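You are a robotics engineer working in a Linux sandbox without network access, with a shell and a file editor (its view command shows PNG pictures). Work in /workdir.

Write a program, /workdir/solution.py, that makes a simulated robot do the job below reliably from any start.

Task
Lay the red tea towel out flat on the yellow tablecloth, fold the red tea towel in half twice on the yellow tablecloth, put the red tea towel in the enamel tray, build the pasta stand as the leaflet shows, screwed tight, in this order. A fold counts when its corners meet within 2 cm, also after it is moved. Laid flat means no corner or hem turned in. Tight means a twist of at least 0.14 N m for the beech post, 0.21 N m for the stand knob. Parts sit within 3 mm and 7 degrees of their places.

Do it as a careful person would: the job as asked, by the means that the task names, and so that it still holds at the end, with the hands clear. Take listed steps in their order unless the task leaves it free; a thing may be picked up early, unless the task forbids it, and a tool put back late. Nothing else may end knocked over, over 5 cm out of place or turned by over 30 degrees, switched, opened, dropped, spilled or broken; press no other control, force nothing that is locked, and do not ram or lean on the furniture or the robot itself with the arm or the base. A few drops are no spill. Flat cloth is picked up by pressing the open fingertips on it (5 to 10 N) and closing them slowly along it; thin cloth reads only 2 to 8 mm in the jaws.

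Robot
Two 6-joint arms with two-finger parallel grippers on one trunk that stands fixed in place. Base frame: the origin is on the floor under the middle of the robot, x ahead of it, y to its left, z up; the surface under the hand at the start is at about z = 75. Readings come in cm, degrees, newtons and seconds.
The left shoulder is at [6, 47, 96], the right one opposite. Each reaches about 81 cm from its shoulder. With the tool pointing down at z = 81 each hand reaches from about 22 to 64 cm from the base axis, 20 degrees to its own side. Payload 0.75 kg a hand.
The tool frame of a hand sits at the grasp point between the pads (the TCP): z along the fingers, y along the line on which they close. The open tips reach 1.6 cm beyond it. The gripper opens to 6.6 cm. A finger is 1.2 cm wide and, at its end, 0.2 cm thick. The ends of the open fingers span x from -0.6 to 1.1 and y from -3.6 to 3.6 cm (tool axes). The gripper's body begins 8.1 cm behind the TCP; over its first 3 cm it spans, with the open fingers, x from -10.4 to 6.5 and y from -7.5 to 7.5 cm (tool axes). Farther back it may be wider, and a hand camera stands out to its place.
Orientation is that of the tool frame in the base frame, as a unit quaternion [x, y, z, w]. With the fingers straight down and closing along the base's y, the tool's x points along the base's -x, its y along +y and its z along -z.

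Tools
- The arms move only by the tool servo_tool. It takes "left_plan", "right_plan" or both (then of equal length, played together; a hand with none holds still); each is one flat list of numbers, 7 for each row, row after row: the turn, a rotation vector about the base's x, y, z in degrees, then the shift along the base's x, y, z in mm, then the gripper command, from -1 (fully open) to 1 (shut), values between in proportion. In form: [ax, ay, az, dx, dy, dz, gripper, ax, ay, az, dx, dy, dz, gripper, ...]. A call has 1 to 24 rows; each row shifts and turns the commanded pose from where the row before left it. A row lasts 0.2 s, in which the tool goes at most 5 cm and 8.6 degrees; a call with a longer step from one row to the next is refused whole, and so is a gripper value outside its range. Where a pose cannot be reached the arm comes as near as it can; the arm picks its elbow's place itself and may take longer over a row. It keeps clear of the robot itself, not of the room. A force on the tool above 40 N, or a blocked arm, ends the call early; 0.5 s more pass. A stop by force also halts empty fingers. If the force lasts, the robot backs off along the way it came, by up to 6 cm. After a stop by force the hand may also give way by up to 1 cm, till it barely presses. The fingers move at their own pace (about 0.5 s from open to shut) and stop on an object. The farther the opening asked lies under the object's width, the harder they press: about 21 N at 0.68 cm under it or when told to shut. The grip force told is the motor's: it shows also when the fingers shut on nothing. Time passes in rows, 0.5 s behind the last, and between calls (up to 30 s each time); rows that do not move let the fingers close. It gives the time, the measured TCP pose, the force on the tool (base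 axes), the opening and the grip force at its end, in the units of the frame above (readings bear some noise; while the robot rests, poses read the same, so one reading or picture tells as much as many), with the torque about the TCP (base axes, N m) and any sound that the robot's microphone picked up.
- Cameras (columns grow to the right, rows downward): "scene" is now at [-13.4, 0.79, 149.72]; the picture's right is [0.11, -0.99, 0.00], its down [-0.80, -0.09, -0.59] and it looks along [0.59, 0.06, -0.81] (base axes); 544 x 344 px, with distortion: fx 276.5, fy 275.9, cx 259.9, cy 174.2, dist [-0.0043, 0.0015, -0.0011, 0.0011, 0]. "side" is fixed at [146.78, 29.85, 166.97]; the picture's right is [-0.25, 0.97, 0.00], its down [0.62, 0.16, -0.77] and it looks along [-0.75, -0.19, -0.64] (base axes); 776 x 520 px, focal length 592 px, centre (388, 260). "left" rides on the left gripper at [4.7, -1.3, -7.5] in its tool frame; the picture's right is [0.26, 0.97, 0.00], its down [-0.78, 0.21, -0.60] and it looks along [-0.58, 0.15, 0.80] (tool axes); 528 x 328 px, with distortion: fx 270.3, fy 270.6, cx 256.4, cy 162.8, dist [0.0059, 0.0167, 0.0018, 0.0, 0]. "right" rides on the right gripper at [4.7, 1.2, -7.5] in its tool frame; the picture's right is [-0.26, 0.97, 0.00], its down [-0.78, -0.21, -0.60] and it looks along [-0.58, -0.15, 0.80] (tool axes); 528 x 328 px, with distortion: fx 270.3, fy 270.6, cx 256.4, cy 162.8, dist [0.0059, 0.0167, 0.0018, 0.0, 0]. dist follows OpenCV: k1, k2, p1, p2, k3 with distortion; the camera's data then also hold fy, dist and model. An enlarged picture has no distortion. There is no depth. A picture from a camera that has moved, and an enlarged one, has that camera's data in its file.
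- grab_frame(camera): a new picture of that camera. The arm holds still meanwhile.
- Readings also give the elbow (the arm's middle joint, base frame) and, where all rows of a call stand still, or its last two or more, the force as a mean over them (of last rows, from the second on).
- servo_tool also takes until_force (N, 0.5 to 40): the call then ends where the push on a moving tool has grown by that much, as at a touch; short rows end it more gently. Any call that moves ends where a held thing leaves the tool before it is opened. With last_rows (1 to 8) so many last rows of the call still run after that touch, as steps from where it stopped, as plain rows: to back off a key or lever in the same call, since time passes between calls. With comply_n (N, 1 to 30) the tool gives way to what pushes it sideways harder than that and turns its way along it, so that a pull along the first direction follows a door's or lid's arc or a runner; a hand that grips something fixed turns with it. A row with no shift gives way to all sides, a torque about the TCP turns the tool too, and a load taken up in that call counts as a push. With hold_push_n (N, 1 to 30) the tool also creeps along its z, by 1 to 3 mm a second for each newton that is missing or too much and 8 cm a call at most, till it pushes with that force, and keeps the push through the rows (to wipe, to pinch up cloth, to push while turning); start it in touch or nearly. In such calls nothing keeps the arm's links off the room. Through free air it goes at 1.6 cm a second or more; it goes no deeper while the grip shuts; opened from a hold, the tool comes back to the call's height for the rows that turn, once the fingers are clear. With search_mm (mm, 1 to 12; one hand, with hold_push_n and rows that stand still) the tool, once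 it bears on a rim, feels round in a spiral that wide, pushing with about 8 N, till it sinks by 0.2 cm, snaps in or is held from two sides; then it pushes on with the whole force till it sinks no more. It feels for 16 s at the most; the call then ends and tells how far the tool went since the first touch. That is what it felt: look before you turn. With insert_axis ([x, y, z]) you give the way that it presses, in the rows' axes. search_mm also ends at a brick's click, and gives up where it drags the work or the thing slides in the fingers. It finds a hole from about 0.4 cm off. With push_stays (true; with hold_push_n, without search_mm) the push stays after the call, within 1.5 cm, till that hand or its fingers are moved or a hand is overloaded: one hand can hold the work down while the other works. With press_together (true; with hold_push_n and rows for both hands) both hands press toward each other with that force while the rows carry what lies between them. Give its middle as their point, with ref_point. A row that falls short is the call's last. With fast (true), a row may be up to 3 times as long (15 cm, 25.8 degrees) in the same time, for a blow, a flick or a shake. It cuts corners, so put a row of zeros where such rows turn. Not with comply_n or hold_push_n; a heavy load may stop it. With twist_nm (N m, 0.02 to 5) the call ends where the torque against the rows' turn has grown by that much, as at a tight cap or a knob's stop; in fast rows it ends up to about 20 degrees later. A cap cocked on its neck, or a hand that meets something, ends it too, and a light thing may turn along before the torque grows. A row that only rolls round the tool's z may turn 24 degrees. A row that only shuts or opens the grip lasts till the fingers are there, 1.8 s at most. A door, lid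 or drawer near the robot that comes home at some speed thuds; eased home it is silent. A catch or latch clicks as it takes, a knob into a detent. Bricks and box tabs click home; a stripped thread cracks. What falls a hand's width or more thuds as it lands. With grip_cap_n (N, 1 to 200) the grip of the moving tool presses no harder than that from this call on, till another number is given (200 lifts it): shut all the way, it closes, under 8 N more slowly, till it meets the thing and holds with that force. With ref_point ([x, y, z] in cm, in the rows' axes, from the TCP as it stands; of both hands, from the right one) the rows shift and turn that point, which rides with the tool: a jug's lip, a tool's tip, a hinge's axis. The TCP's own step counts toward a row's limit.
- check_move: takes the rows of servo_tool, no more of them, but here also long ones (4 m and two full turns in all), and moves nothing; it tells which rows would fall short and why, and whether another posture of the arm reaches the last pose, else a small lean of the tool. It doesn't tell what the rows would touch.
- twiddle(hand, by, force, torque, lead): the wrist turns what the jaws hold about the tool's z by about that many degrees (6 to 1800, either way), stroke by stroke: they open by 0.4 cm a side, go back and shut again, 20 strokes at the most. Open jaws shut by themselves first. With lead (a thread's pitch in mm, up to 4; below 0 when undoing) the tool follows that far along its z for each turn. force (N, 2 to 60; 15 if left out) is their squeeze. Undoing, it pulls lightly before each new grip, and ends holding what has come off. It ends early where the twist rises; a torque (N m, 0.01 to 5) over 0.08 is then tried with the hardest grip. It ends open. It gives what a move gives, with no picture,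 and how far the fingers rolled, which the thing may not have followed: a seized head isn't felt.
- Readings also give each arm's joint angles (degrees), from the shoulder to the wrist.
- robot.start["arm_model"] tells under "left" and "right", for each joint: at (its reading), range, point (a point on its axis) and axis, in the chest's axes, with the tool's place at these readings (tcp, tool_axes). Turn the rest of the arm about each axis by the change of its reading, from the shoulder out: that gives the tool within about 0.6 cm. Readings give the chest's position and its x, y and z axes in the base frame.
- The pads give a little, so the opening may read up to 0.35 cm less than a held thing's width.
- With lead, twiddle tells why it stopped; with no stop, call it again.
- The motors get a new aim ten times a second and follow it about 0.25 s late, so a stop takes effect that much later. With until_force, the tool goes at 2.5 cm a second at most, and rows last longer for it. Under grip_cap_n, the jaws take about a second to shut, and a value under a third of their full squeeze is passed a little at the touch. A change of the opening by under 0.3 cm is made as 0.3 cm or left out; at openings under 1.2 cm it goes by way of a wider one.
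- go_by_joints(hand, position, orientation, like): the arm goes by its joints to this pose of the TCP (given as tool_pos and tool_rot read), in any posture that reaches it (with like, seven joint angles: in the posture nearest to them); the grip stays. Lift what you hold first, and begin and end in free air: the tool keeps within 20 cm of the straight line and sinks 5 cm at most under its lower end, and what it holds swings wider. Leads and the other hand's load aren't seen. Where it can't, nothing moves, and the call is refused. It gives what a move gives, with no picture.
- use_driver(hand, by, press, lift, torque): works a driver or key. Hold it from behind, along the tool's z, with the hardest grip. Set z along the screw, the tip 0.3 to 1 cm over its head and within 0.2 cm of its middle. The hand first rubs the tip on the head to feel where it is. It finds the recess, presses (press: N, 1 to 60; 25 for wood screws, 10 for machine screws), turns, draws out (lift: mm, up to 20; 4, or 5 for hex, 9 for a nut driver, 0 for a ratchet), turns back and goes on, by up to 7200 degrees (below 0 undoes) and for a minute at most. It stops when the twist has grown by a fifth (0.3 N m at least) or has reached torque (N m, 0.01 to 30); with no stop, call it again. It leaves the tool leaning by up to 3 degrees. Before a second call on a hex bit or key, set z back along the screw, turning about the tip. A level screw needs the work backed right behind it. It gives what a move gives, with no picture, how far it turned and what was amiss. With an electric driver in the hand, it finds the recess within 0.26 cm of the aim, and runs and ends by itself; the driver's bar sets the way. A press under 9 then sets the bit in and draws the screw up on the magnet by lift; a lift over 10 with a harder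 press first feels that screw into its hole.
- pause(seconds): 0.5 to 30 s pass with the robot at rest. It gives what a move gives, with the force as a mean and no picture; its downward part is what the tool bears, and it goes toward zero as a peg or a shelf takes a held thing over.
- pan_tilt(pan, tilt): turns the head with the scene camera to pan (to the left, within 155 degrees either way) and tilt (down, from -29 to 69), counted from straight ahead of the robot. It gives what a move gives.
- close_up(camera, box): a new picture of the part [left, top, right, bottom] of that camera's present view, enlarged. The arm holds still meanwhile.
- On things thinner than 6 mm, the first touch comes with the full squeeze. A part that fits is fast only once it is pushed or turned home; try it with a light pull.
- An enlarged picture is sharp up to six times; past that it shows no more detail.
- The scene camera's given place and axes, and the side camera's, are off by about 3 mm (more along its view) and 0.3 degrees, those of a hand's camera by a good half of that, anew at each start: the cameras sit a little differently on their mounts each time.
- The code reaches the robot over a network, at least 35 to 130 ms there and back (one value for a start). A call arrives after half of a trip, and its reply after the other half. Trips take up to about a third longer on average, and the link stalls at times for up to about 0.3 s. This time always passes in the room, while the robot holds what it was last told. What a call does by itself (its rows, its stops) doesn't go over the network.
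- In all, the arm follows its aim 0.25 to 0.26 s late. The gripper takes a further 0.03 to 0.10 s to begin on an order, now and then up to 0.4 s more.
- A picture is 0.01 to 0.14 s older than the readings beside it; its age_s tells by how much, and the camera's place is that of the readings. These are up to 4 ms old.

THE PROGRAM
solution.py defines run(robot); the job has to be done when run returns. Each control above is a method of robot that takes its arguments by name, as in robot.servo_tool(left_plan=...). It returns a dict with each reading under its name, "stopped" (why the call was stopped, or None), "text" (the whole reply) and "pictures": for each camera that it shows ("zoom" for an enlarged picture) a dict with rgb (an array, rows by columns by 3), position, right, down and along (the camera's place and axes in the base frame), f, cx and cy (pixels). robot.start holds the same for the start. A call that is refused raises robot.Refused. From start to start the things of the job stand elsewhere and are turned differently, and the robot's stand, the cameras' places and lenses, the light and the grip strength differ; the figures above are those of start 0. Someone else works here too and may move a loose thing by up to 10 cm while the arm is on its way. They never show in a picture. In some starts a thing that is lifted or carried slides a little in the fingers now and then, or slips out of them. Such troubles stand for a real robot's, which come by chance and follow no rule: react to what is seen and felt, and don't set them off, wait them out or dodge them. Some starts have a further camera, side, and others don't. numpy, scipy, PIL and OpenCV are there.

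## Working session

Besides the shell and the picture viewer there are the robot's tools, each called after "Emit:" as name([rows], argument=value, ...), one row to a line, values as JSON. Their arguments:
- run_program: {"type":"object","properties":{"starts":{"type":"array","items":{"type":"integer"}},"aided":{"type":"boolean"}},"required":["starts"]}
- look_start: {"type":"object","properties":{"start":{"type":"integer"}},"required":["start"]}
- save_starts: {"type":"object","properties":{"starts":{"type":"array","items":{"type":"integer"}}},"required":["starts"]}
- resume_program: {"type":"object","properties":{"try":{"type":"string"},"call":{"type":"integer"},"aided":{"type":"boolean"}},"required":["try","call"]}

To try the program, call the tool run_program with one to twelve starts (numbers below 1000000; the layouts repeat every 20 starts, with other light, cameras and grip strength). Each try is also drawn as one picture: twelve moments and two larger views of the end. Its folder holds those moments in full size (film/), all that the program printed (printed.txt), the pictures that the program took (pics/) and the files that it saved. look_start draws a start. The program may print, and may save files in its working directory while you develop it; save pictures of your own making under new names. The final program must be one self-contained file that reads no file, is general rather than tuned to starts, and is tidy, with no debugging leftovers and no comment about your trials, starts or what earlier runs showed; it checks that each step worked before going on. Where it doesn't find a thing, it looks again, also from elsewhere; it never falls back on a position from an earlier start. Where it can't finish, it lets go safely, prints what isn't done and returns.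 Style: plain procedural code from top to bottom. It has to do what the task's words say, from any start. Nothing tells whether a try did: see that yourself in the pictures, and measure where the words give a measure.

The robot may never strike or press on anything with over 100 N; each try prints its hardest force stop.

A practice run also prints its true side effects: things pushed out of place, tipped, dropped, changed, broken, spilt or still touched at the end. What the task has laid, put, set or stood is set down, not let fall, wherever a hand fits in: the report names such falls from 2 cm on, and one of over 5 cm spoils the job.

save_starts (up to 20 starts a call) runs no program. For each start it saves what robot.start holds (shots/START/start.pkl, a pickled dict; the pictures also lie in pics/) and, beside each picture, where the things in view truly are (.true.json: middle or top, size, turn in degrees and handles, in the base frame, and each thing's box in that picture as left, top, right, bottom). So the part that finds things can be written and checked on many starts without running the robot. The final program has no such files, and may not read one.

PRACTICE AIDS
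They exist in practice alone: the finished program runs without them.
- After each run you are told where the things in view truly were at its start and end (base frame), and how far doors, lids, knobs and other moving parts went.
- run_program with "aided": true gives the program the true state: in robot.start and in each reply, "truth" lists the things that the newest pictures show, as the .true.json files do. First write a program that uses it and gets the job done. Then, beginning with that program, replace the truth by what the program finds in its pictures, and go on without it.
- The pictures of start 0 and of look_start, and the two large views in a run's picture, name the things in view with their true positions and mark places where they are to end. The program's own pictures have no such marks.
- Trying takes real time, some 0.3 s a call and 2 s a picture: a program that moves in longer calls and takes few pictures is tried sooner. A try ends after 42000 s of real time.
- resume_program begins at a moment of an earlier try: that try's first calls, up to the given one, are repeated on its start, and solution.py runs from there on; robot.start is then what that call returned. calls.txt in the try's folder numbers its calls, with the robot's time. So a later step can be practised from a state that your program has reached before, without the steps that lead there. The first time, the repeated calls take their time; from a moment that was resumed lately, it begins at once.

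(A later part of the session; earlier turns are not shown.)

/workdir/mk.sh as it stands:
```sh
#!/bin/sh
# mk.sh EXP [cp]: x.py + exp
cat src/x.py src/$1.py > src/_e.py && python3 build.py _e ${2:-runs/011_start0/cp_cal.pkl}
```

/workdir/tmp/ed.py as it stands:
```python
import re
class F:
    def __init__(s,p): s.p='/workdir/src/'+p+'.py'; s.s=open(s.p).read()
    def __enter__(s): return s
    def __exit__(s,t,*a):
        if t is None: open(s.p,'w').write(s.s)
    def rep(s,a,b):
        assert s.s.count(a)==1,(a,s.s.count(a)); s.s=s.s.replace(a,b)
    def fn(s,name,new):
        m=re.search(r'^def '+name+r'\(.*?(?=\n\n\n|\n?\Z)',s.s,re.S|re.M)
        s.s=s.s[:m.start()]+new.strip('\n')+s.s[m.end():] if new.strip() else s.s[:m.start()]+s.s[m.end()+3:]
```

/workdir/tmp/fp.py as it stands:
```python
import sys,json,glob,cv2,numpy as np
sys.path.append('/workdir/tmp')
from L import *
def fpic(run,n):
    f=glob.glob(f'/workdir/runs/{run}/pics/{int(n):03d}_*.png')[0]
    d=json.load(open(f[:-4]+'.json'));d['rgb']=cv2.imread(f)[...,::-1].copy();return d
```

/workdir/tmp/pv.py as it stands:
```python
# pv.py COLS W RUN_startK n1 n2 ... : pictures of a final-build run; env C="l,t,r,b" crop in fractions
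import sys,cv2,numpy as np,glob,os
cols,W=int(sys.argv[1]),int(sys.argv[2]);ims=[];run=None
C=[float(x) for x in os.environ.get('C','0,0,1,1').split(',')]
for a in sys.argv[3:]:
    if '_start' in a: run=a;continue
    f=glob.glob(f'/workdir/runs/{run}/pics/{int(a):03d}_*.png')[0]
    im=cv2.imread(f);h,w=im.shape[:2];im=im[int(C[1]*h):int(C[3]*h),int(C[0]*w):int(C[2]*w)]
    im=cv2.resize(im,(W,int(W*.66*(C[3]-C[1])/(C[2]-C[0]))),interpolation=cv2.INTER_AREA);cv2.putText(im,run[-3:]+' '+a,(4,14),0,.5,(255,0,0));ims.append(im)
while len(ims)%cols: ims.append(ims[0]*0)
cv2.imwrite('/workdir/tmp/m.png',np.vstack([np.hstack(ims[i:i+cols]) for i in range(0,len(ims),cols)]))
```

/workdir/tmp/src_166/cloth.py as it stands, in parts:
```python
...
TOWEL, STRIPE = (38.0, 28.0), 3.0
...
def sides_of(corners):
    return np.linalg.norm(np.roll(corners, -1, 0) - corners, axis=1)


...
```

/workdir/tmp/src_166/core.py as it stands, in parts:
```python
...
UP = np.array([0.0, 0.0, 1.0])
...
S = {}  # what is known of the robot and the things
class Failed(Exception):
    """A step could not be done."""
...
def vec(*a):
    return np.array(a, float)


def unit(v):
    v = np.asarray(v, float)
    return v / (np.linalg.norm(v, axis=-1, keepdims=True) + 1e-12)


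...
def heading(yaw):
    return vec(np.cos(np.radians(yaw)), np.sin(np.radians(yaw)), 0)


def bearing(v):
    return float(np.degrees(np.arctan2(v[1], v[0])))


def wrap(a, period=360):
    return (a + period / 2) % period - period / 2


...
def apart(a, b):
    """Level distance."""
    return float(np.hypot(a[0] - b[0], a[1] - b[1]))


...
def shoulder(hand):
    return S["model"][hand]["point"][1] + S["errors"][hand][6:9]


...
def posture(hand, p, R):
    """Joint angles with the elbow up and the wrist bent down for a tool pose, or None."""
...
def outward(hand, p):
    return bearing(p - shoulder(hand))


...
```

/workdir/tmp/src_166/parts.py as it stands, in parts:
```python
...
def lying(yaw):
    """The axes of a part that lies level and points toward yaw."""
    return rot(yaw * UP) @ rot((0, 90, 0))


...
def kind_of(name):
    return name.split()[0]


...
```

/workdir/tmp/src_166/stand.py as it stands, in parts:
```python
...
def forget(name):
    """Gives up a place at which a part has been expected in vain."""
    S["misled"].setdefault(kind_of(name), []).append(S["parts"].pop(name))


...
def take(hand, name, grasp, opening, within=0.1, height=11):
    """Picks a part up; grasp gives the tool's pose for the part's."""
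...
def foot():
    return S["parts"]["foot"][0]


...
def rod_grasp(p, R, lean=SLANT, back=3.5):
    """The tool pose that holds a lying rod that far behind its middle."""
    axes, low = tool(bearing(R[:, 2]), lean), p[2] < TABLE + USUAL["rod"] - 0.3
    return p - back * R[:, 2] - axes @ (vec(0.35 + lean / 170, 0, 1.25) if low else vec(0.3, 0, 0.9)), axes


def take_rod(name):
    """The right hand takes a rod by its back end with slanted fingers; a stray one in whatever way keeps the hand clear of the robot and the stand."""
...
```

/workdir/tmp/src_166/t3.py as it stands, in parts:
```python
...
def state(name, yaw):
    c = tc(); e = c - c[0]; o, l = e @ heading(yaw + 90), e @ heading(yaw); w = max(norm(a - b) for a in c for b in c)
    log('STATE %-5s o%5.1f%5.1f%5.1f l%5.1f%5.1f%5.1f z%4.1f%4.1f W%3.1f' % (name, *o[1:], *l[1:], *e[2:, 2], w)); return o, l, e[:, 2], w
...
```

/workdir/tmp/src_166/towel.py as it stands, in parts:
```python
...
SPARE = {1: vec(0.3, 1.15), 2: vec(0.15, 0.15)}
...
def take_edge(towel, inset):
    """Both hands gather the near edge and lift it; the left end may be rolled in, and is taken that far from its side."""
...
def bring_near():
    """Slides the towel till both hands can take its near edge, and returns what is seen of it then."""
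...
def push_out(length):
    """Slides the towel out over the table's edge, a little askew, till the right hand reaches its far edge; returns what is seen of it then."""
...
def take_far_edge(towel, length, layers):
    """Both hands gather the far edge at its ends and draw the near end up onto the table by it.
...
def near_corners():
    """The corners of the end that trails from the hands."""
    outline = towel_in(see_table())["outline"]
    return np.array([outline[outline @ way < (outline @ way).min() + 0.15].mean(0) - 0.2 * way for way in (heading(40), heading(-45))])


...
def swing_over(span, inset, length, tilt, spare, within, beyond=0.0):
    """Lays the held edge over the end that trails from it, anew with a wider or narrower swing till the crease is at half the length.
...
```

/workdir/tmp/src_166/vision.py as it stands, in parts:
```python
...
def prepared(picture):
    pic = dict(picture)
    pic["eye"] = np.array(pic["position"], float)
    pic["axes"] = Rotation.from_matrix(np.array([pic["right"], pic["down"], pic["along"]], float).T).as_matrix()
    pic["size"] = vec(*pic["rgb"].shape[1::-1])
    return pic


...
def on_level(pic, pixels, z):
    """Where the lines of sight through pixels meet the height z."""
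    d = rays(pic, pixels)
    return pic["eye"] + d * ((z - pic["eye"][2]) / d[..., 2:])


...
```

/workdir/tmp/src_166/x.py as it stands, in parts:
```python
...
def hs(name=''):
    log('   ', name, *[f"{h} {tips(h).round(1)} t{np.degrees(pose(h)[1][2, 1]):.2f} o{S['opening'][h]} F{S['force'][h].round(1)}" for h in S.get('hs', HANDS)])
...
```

View /workdir/runs/166_start367/film.png

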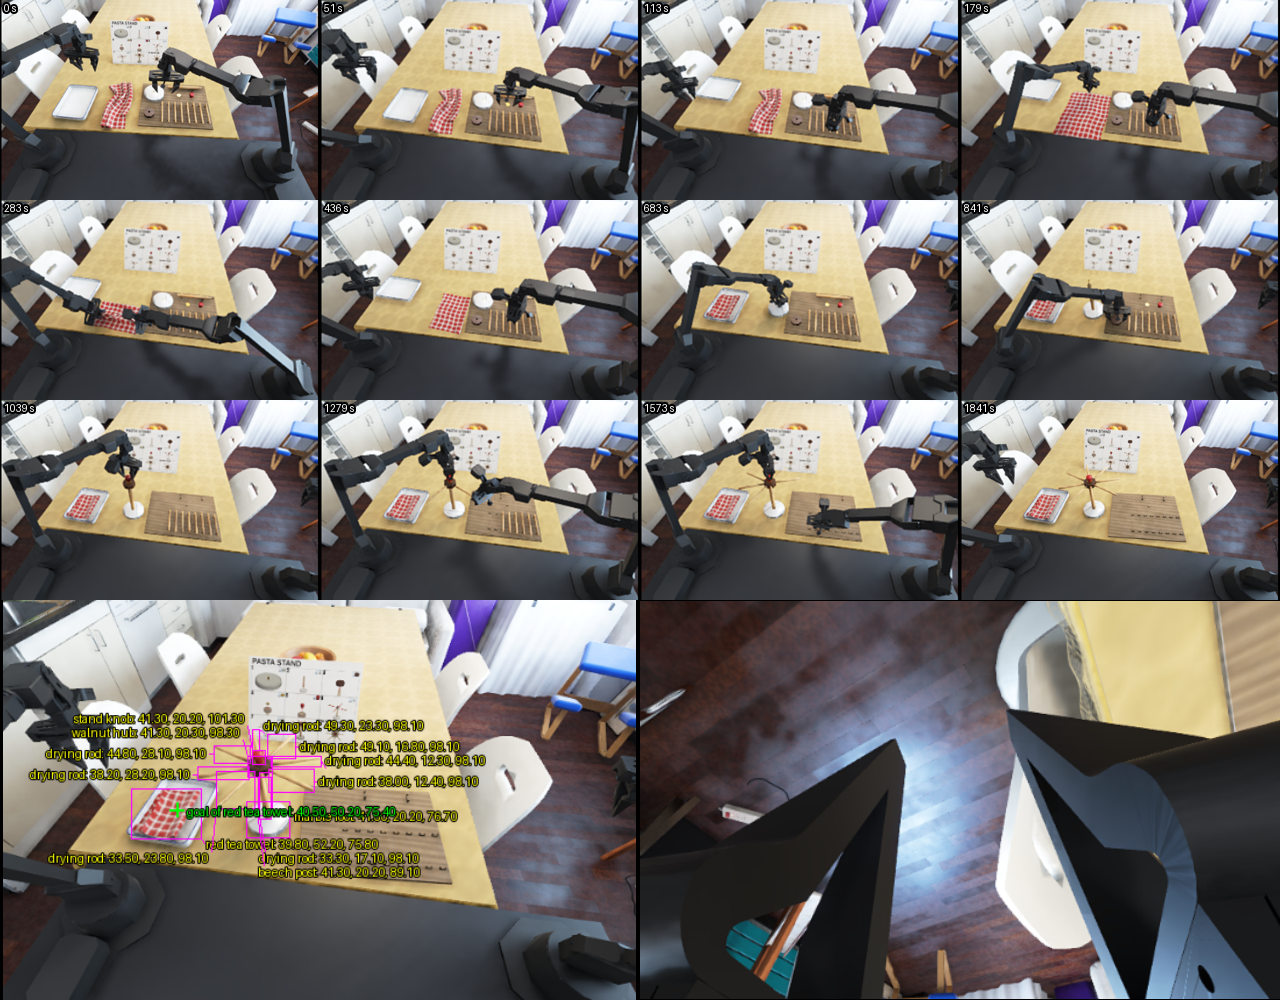

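```bash
cd /workdir && python3 tmp/pv.py 4 430 166_start367 866 868 876 881 883 1091 1095 1113 1117 1137 1157 1161 1175 1198 1213 1252; sed -n 262,366p src/core.py
```

```text
        reply = call("servo_tool", **{name: rows[first:first + 24 * 7] for name, rows in plans.items()}, **options)
        if reply["stopped"]:
            break
    for hand, run in runs.items():
        slack = targets[hand][-1] - S["q"][hand]
        followed = (abs(run) > 0.7) | ((S["q"][hand] - ways[hand][-1] + run) * np.sign(run) > 0.1) & (abs(run) > 0.03)
        if not reply["stopped"]:
            S["slack"][hand] = np.where(followed, PLAY * np.sign(run), np.clip(slack, -PLAY, PLAY)) if free else slack
        if S["q"][hand][2] < 17:  # a straight elbow might go on to bend the wrong way
            log('STRAIGHT', hand, S["q"][hand], ways[hand][-1])
            go_to(hand, ways[hand][-1] + max(32 - ways[hand][-1][2], 0) * vec(0, -0.5, 1, 0, -0.5, 0))
    return reply


def lines(paths, step=3.0, within=0.7):
    """Joint angles along straight lines from where the tools are through their poses, {hand: [(p, R), ...]}, in step."""
    paths = {hand: [pose(hand), *poses] for hand, poses in paths.items()}
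    ways = {hand: [S["q"][hand]] for hand in paths}
    for leg in range(1, min(map(len, paths.values()))):
        legs = {hand: (*path[leg - 1], path[leg][0] - path[leg - 1][0], rotvec(path[leg][1] @ path[leg - 1][1].T)) for hand, path in paths.items()}
        n = int(max(max(norm(by) / step, norm(turn) / min(max(7.5, 1.6 * step), 4 * step)) for _, _, by, turn in legs.values())) + 1
        for hand, (p, R, by, turn) in legs.items():
            for k in range(1, n + 1):
                q, reached = inverse(hand, p + by * k / n, rot(turn * k / n) @ R, ways[hand][-1])
                if not reached and norm(actual(hand, q)[0] - p - by * k / n) > within:
                    raise Failed(f"the {hand} arm does not reach {np.round(p + by).tolist()}")
                ways[hand].append(q)
    return {hand: way[1:] for hand, way in ways.items()}


def carry(paths, step=2.5, least=0.08, within=0.7, **options):
    """Takes what the hands hold along their paths, and tells whether they still hold it."""
    ways = lines(paths, step, within)
    for _ in range(4):
        stopped = follow(ways, **options)["stopped"]
        if not stopped or min(S["opening"][hand] for hand in ways) < least:
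            break
        done = int(np.argmin(sum(np.linalg.norm(np.array(way) - S["q"][hand], axis=1) for hand, way in ways.items())))
        ways = {hand: way[min(done + 1, len(way) - 1):] for hand, way in ways.items()}
    return min(S["opening"][hand] for hand in ways) >= least


def straight(hand, poses, step=3.0):
    return lines({hand: poses}, step)[hand]


def move(hand, p, R=None, step=3.0, opening=None, **options):
    R = pose(hand)[1] if R is None else R
    return follow({hand: straight(hand, [(np.array(p, float), R)], step)}, None if opening is None else {hand: opening}, **options)


def shift(hand, by, **options):
    return move(hand, pose(hand)[0] + by, **options)


def drawn_in(hand, p, R, spare=1.0):
    """The point p, drawn level toward the shoulder as far as it takes to reach it."""
    arm = p - 20 * R[:, 2] - shoulder(hand)
    room = np.sqrt((REACH - spare) ** 2 - arm[2] ** 2)
    return p - at_height(arm, 0) * max(0, 1 - room / apart(arm, ORIGIN))


def outward(hand, p):
    return bearing(p - shoulder(hand))


def leaning(hand, point, R, toward, spare=2.0, grip_point=ORIGIN):
    """The tool pose with grip_point (tool axes) at point, leaning from R toward a heading as far as the reach asks."""
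    for lean in range(0, 80, 2):
        axes = rot(lean * heading(toward - 90)) @ R
        if norm(point - axes @ (grip_point + 20 * UP) - shoulder(hand)) < REACH - spare:
            break
    return point - axes @ grip_point, axes


def column(hand, q, height, step):
    """Joint angles that take the tool straight up from where it is at q to height."""
    p, R, _ = actual(hand, q)
    way = [q]
    for z in np.linspace(p[2], height, int(max(height - p[2], 0) / step + 0.9) + 1)[1:]:
        way.append(inverse(hand, drawn_in(hand, at_height(p, z), R), R, way[-1])[0])
    return way


def route(hand, p, R, height, step):
    """Joint angles that take the tool up to height, across by the joints, and down to the pose."""
    goal = posture(hand, np.array(p, float), R)
    if goal is None:
        raise Failed(f"the {hand} arm does not reach {np.round(p).tolist()}")
    way, down = column(hand, S["q"][hand], height, step), column(hand, goal, height, step)[::-1]
    q0, a, b = way[-1], actual(hand, way[-1])[0], actual(hand, down[0])[0]
    n = int(max(1.2 * norm(b - a) / step, abs(down[0] - q0).max() / (2 * step))) + 1
    for k in range(1, n + 1):
        q = q0 + (down[0] - q0) * k / n
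        here, axes, _ = actual(hand, q)
        way.append(inverse(hand, at_height(here, max(here[2], a[2] + (b[2] - a[2]) * k / n)), axes, q)[0])
    return way[1:] + down[1:]


def together(ways, openings=None, **options):
    """Follows ways of unequal length."""
    n = max(map(len, ways.values()))
    return follow({hand: way + way[-1:] * (n - len(way)) for hand, way in ways.items()}, openings, **options)
```

View /workdir/tmp/m.png

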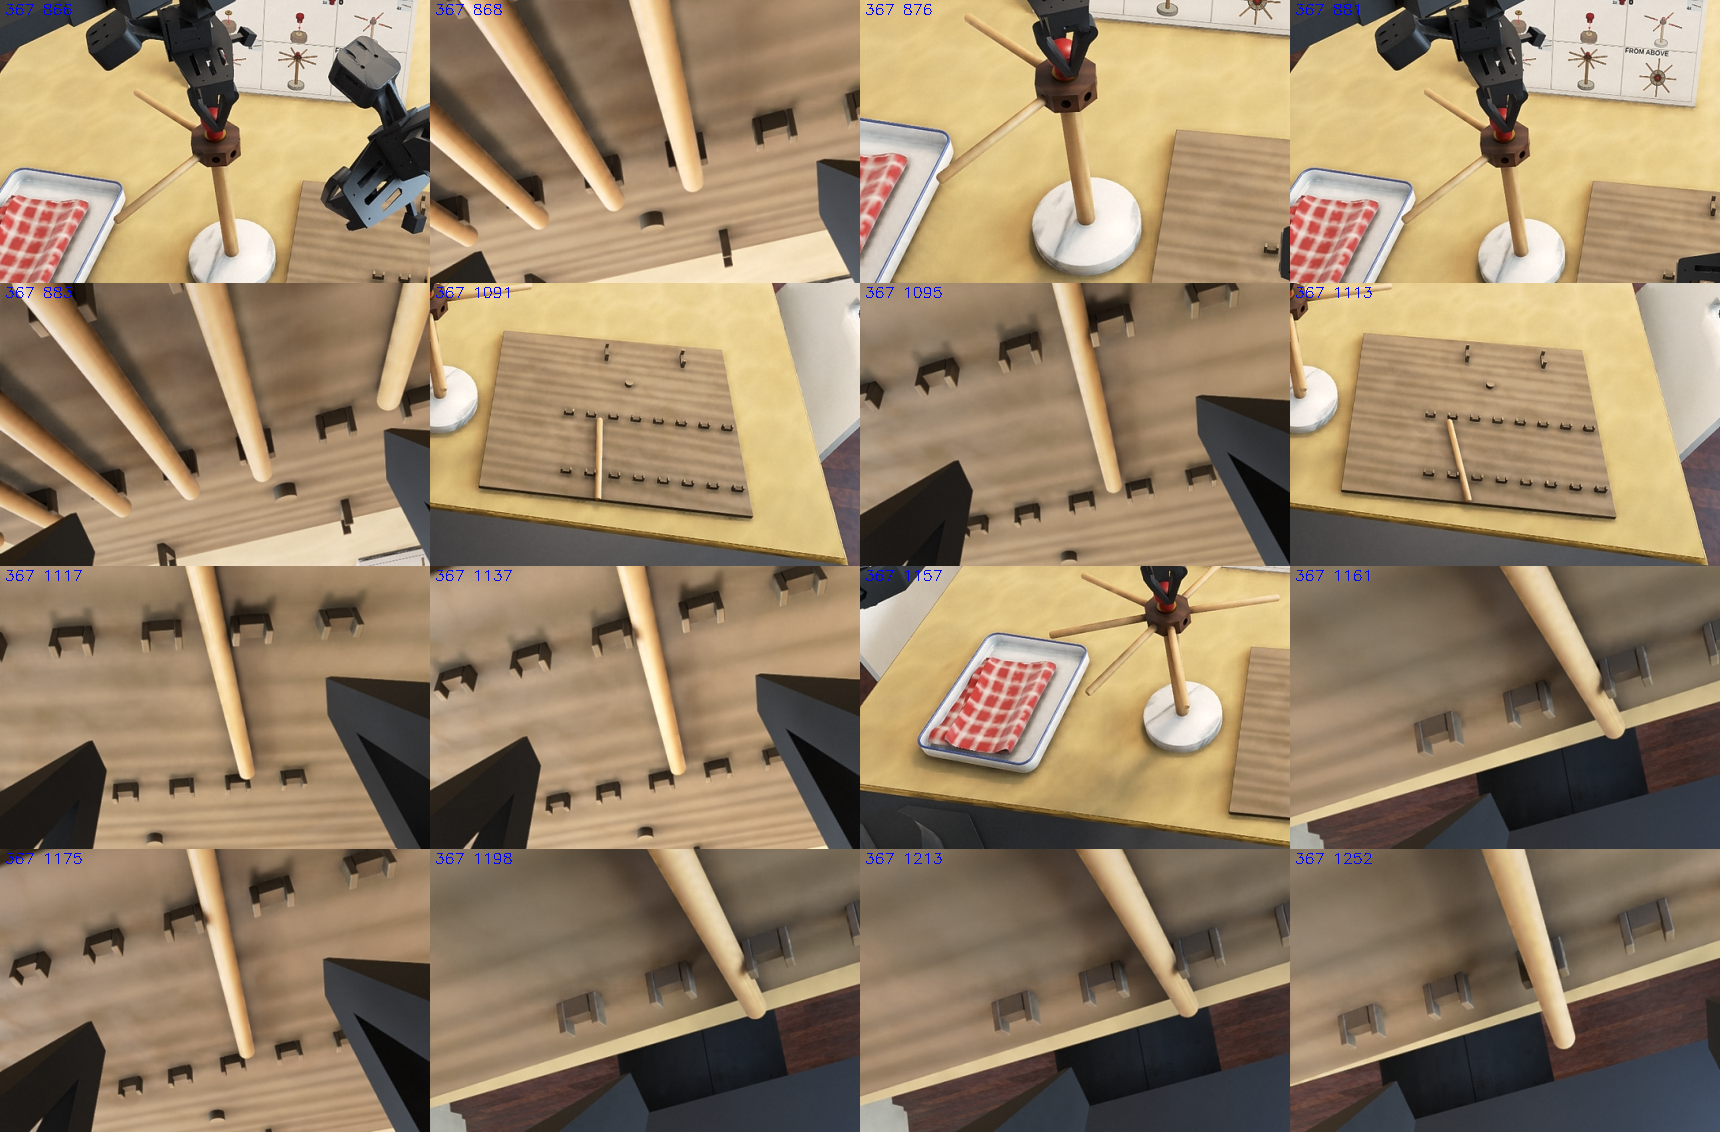

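```bash
cd /workdir && grep -n "^def posture" -A22 src/core.py; grep -n "^def survey" -A25 src/parts.py; grep -n "^def setup" -A16 src/core.py; cd tmp; cat > q2.py <<'EOF'
from fp import *
state('165_start343','flat')
print(S['model']['right']['range'])
p=vec(34.3,-8.5,76.4)
for yaw in (175,185,195):
  for lean in (43,20):
    at,axes=rod_grasp(p,lying(yaw),lean,2.0); b=unit(UP-2*axes[:,2])
    print(yaw,lean,[None if (q:=posture('right',at+k*b,axes)) is None else q.round() for k in (0,3,7)])
pic=prepared(fpic('166_start367',1091)); h,w=pic['rgb'].shape[:2]
for u,v in ((139,129),(136,188),(297,145),(307,207)): print(on_level(pic,np.array([[u*w/430,v*h/283]]),76.5))
EOF
python3 q2.py
```

```text
152:def posture(hand, p, R):
153-    """Joint angles with the elbow up and the wrist bent down for a tool pose, or None."""
154-    m = S["model"][hand]
155-    way = bearing(p - 20 * R[:, 2] - shoulder(hand))
156-    base = m["at"][0] + wrap(way - bearing(m["point"][4] - m["point"][1])) * np.sign(m["axis"][0][2])
157-    seeds = [vec(base, 25, 70, 0, 70, roll) for roll in range(-150, 151, 30)]
158-    q, reached = inverse(hand, p, R, min(seeds, key=lambda s: norm(rotvec(forward(hand, s)[1] @ R.T))))
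159-    return q if reached and q[2] > 24 and q[4] > 12 and abs(q[3]) < 110 else None
160-
161-
162-def setup(robot):
163-    start = robot.start
164-    S.clear()
165-    S.update(robot=robot, model={}, errors={}, mount={}, lens={}, q={}, slack={}, grip={}, opening={}, force={}, sights={}, held={},
166-             built=[], filled=[], strays=set(), misled={}, failures=0)
167-    origin, axes = vec(*start["chest position"]), np.array(start["chest axes"], float).T
168-    for hand in HANDS:
169-        m = start["arm_model"][hand]
170-        S["model"][hand] = dict(
171-            at=vec(*m["at"])[JOINTS], range=np.array(m["range"])[JOINTS],
172-            point=np.array(m["point"])[JOINTS] @ axes.T + origin, axis=unit(np.array(m["axis"])[JOINTS] @ axes.T),
173-            tcp=axes @ m["tcp"] + origin, axes=Rotation.from_matrix(axes @ np.array(m["tool_axes"]).T).as_matrix())
174-        S["errors"][hand], S["slack"][hand], S["sights"][hand] = np.zeros(14), np.zeros(6), []
214:def survey():
215-    """Finds all parts of the stand."""
216-    park()
217-    point_head(*HEAD)
218-    views, S["parts"] = table_views(), {}
219-    for kind in SHAPES:
220-        for k, found in enumerate(search(views, kind, 8 if kind == "rod" else 1)):
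221-            S["parts"][f"rod {k}" if kind == "rod" else kind] = found
222-
223-
224-VIEWS = dict(right=((3, 0, 0, 0, 25), (3, 2, 95, 0, 25), (3, 10, 50, 30, 30), (0, -6, -35, 10, 22), (5, -2, 130, 0, 23), (5, 0, -60, -10, 27), (0, 10, 75, 40, 28)),
225-             left=((3, 10, -50, 0, 24), (3, 10, -120, 5, 26), (0, 8, -80, 30, 34), (3, 13, 5, 0, 25), (3, 10, -40, 30, 30), (3, 14, -90, 0, 27), (3, 14, -165, 0, 25)))
162:def setup(robot):
163-    start = robot.start
164-    S.clear()
165-    S.update(robot=robot, model={}, errors={}, mount={}, lens={}, q={}, slack={}, grip={}, opening={}, force={}, sights={}, held={},
166-             built=[], filled=[], strays=set(), misled={}, failures=0)
167-    origin, axes = vec(*start["chest position"]), np.array(start["chest axes"], float).T
168-    for hand in HANDS:
169-        m = start["arm_model"][hand]
170-        S["model"][hand] = dict(
171-            at=vec(*m["at"])[JOINTS], range=np.array(m["range"])[JOINTS],
172-            point=np.array(m["point"])[JOINTS] @ axes.T + origin, axis=unit(np.array(m["axis"])[JOINTS] @ axes.T),
173-            tcp=axes @ m["tcp"] + origin, axes=Rotation.from_matrix(axes @ np.array(m["tool_axes"]).T).as_matrix())
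174-        S["errors"][hand], S["slack"][hand], S["sights"][hand] = np.zeros(14), np.zeros(6), []
175-        S["grip"][hand] = start[hand + "_opening"]
176-    note(start)
177-    S["aim"] = {hand: forward(hand, S["q"][hand])[1] for hand in HANDS}
178-
[[-175.  175.]
 [-104.   70.]
 [   2.  178.]
 [-175.  175.]
 [-105.  126.]
 [-175.  175.]]
175 43 [array([  41.,   63.,   51.,   28.,   96., -139.]), array([  40.,   63.,   46.,   28.,  101., -137.]), array([  39.,   65.,   35.,   28.,  109., -134.])]
175 20 [array([  47.,   48.,   73.,   14.,   70., -136.]), array([  47.,   46.,   71.,   14.,   75., -135.]), array([  46.,   43.,   67.,   13.,   81., -134.])]
185 43 [None, None, None]
185 20 [array([  48.,   50.,   68.,   12.,   75., -143.]), array([  48.,   48.,   66.,   11.,   79., -142.]), array([  47.,   46.,   61.,   11.,   85., -141.])]
195 43 [None, None, None]
195 20 [array([  50.,   52.,   65.,    9.,   78., -150.]), array([  49.,   50.,   62.,    9.,   83., -150.]), array([  49.,   49.,   56.,    9.,   89., -149.])]
[[40.51 -2.32 76.5 ]]
[[29.43 -2.53 76.5 ]]
[[ 40.97 -28.65  76.5 ]]
[[ 29.87 -28.76  76.5 ]]
```

```bash
cd /workdir && cat > tmp/e1.py <<'EOF'
import sys; sys.path.append('tmp')
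from ed import F
with F('towel') as f:
    f.rep('''            take_edge(bring_near(), 4.2 if S["shakes"] == 3 else 2.2)
''','''            towel = bring_near()
            hem = TOWEL[1] - sides_of(towel["corners"])[3]  # a hem that lies turned under falls out only if the hand takes hold beside it
            take_edge(towel, 4.2 if 3.6 < hem < 6.5 or S["shakes"] == 3 and hem > 2 else 2.2)
''')
    f.rep('''def swing_over(span, inset, length, tilt, spare, within, beyond=0.0):''','''def swing_over(near, span, inset, length, tilt, spare, within, beyond=0.0):''')
    f.rep('''    near = near_corners()
    hs('drawn')''','''    hs('drawn')''')
    f.rep('''    swing_over(span - 0.4, inset + 0.3,''','''    swing_over(near_corners(), span - 0.4, inset + 0.3,''')
    f.rep('''    swing_over(*take_far_edge(push_out(length), length, 2), length, 9, SPARE[2], (0.55, 0.5), 0.65)
''','''    span, inset = take_far_edge(push_out(length), length, 2)
    near = near_corners()
    creep = np.clip((width + 0.6 - apart(*near)) / 2, 0.3, 1.1)  # the upper half creeps away from the open side when the towel is moved
    swing_over(near, span, inset - creep, length, 9, SPARE[2], (0.55, 0.5), 0.65)
''')
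with F('stand') as f:
    f.fn('take_rod','''def take_rod(name):
    """The right hand takes a rod by its back end with slanted fingers; a stray one in a way that keeps clear of the robot, the stand and the rods' rests."""
    (p, R), stray = S["parts"][name], name in S["strays"]
    backs = np.random.uniform(1.2, 3.5, 3) if stray else [np.clip(p[0] - shoulder("right")[0] - 26.7, 2.2, 3.5)]
    yaw = wrap(bearing(R[:, 2]) - outward("right", p), 180) + outward("right", p)
    for lean, turn in ((lean, turn) for lean in (SLANT, 20, 0) for turn in (0, 180)):
        back = max(backs, key=lambda by: min([3.5] + [apart(p - by * heading(yaw + turn), rest) for rest in S["rests"]]))
        at, axes = rod_grasp(p, lying(yaw + turn), lean, back)
        clear = (at + axes @ vec(6, 0, -9))[0] > shoulder("right")[0] + 15 and apart(at - 15 * axes[:, 2], foot()) > 19
        if not stray or clear and posture("right", at + 2 * heading(outward("right", p)), axes) is not None:
            S["parts"][name] = p, lying(yaw + turn)
            return take("right", name, lambda p, R: rod_grasp(p, R, lean, back), 2.8, 0.15)
    forget(name)
    raise Failed("a rod lies out of reach")
''')
    f.rep('''  # places on the board that come free
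''','''  # places on the board that come free
    S["rests"] = [p + along * R[:, 2] for name, (p, R) in S["parts"].items() if kind_of(name) == "rod" for along in (-5.5, 5.5)]
''')
EOF
python3 tmp/e1.py && cat src/t8.py && ./mk.sh t8 && python3 tmp/names.py | grep undefined | grep -v 'in top'; cd tmp; cat > q2.py <<'EOF'
from fp import *
state('165_start343','flat')
for sp in (vec(50.5,3.3,76.4),vec(50.5,4.5,76.4),vec(50.5,-1.7,76.4)):
  for d in (-10,0,10):
    yaw=outward('right',sp)-28+d
    at,axes=rod_grasp(sp,lying(yaw),43,1.5)
    print(sp,d,[posture('right',at+k*heading(outward('right',sp)),axes) is not None for k in (0,2,3,4)])
EOF
python3 q2.py
```

```text
LIMIT = 4800
K = START % 20
def quiet(f):
    def g(*a, **k):
        try: return f(*a, **k)
        except (KeyError, TypeError, IndexError): pass
    return g
errs, tp = quiet(errs), quiet(tp)
_see_layers = see_layers
@quiet
def log_overlap(c, short, over, inward, beside, fold):
    log('layers %d short %4.1f over %4.1f' % (fold, short, over))
    t = tc(); t = t[np.sort(np.argsort(np.linalg.norm(t - c, axis=1))[:2 * fold])]
    if fold == 1: t = t[np.argsort(t[:, 2])]
    log('OVERLAP %d short %4.1f over %4.1f' % (fold, short, over), 'in', ((t - c) @ inward).round(1), 'side', ((t - c) @ beside).round(1), 'z', (t - c)[:, 2].round(1), 'W%.1f' % max(norm(a - b) for a in t for b in t))
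def see_layers(corner, inward, beside, fold):
    r = _see_layers(corner, inward, beside, fold)
    log_overlap(*r, inward, beside, fold)
    return r
LIMIT = 1900
def build_stand(): pass
PASSES = 1
call 52
[50.5  3.3 76.4] -10 [True, True, True, False]
[50.5  3.3 76.4] 0 [True, True, True, True]
[50.5  3.3 76.4] 10 [True, True, True, True]
[50.5  4.5 76.4] -10 [True, True, False, False]
[50.5  4.5 76.4] 0 [True, True, True, True]
[50.5  4.5 76.4] 10 [True, True, True, True]
[50.5 -1.7 76.4] -10 [True, True, True, True]
[50.5 -1.7 76.4] 0 [True, True, True, True]
[50.5 -1.7 76.4] 10 [True, True, True, True]
```

```bash
cd /workdir && sed -i 's/at + 2 \* heading(outward("right", p)), axes/at + 1.5 * heading(outward("right", p)), axes/' src/stand.py && ./mk.sh t8 && find runs -path 'runs/164_*' -name 'pic_*.pkl' -delete && rm -rf runs/164_*/pics runs/165_*/pics && du -sh runs
```

```text
call 52
3.9G	runs
```

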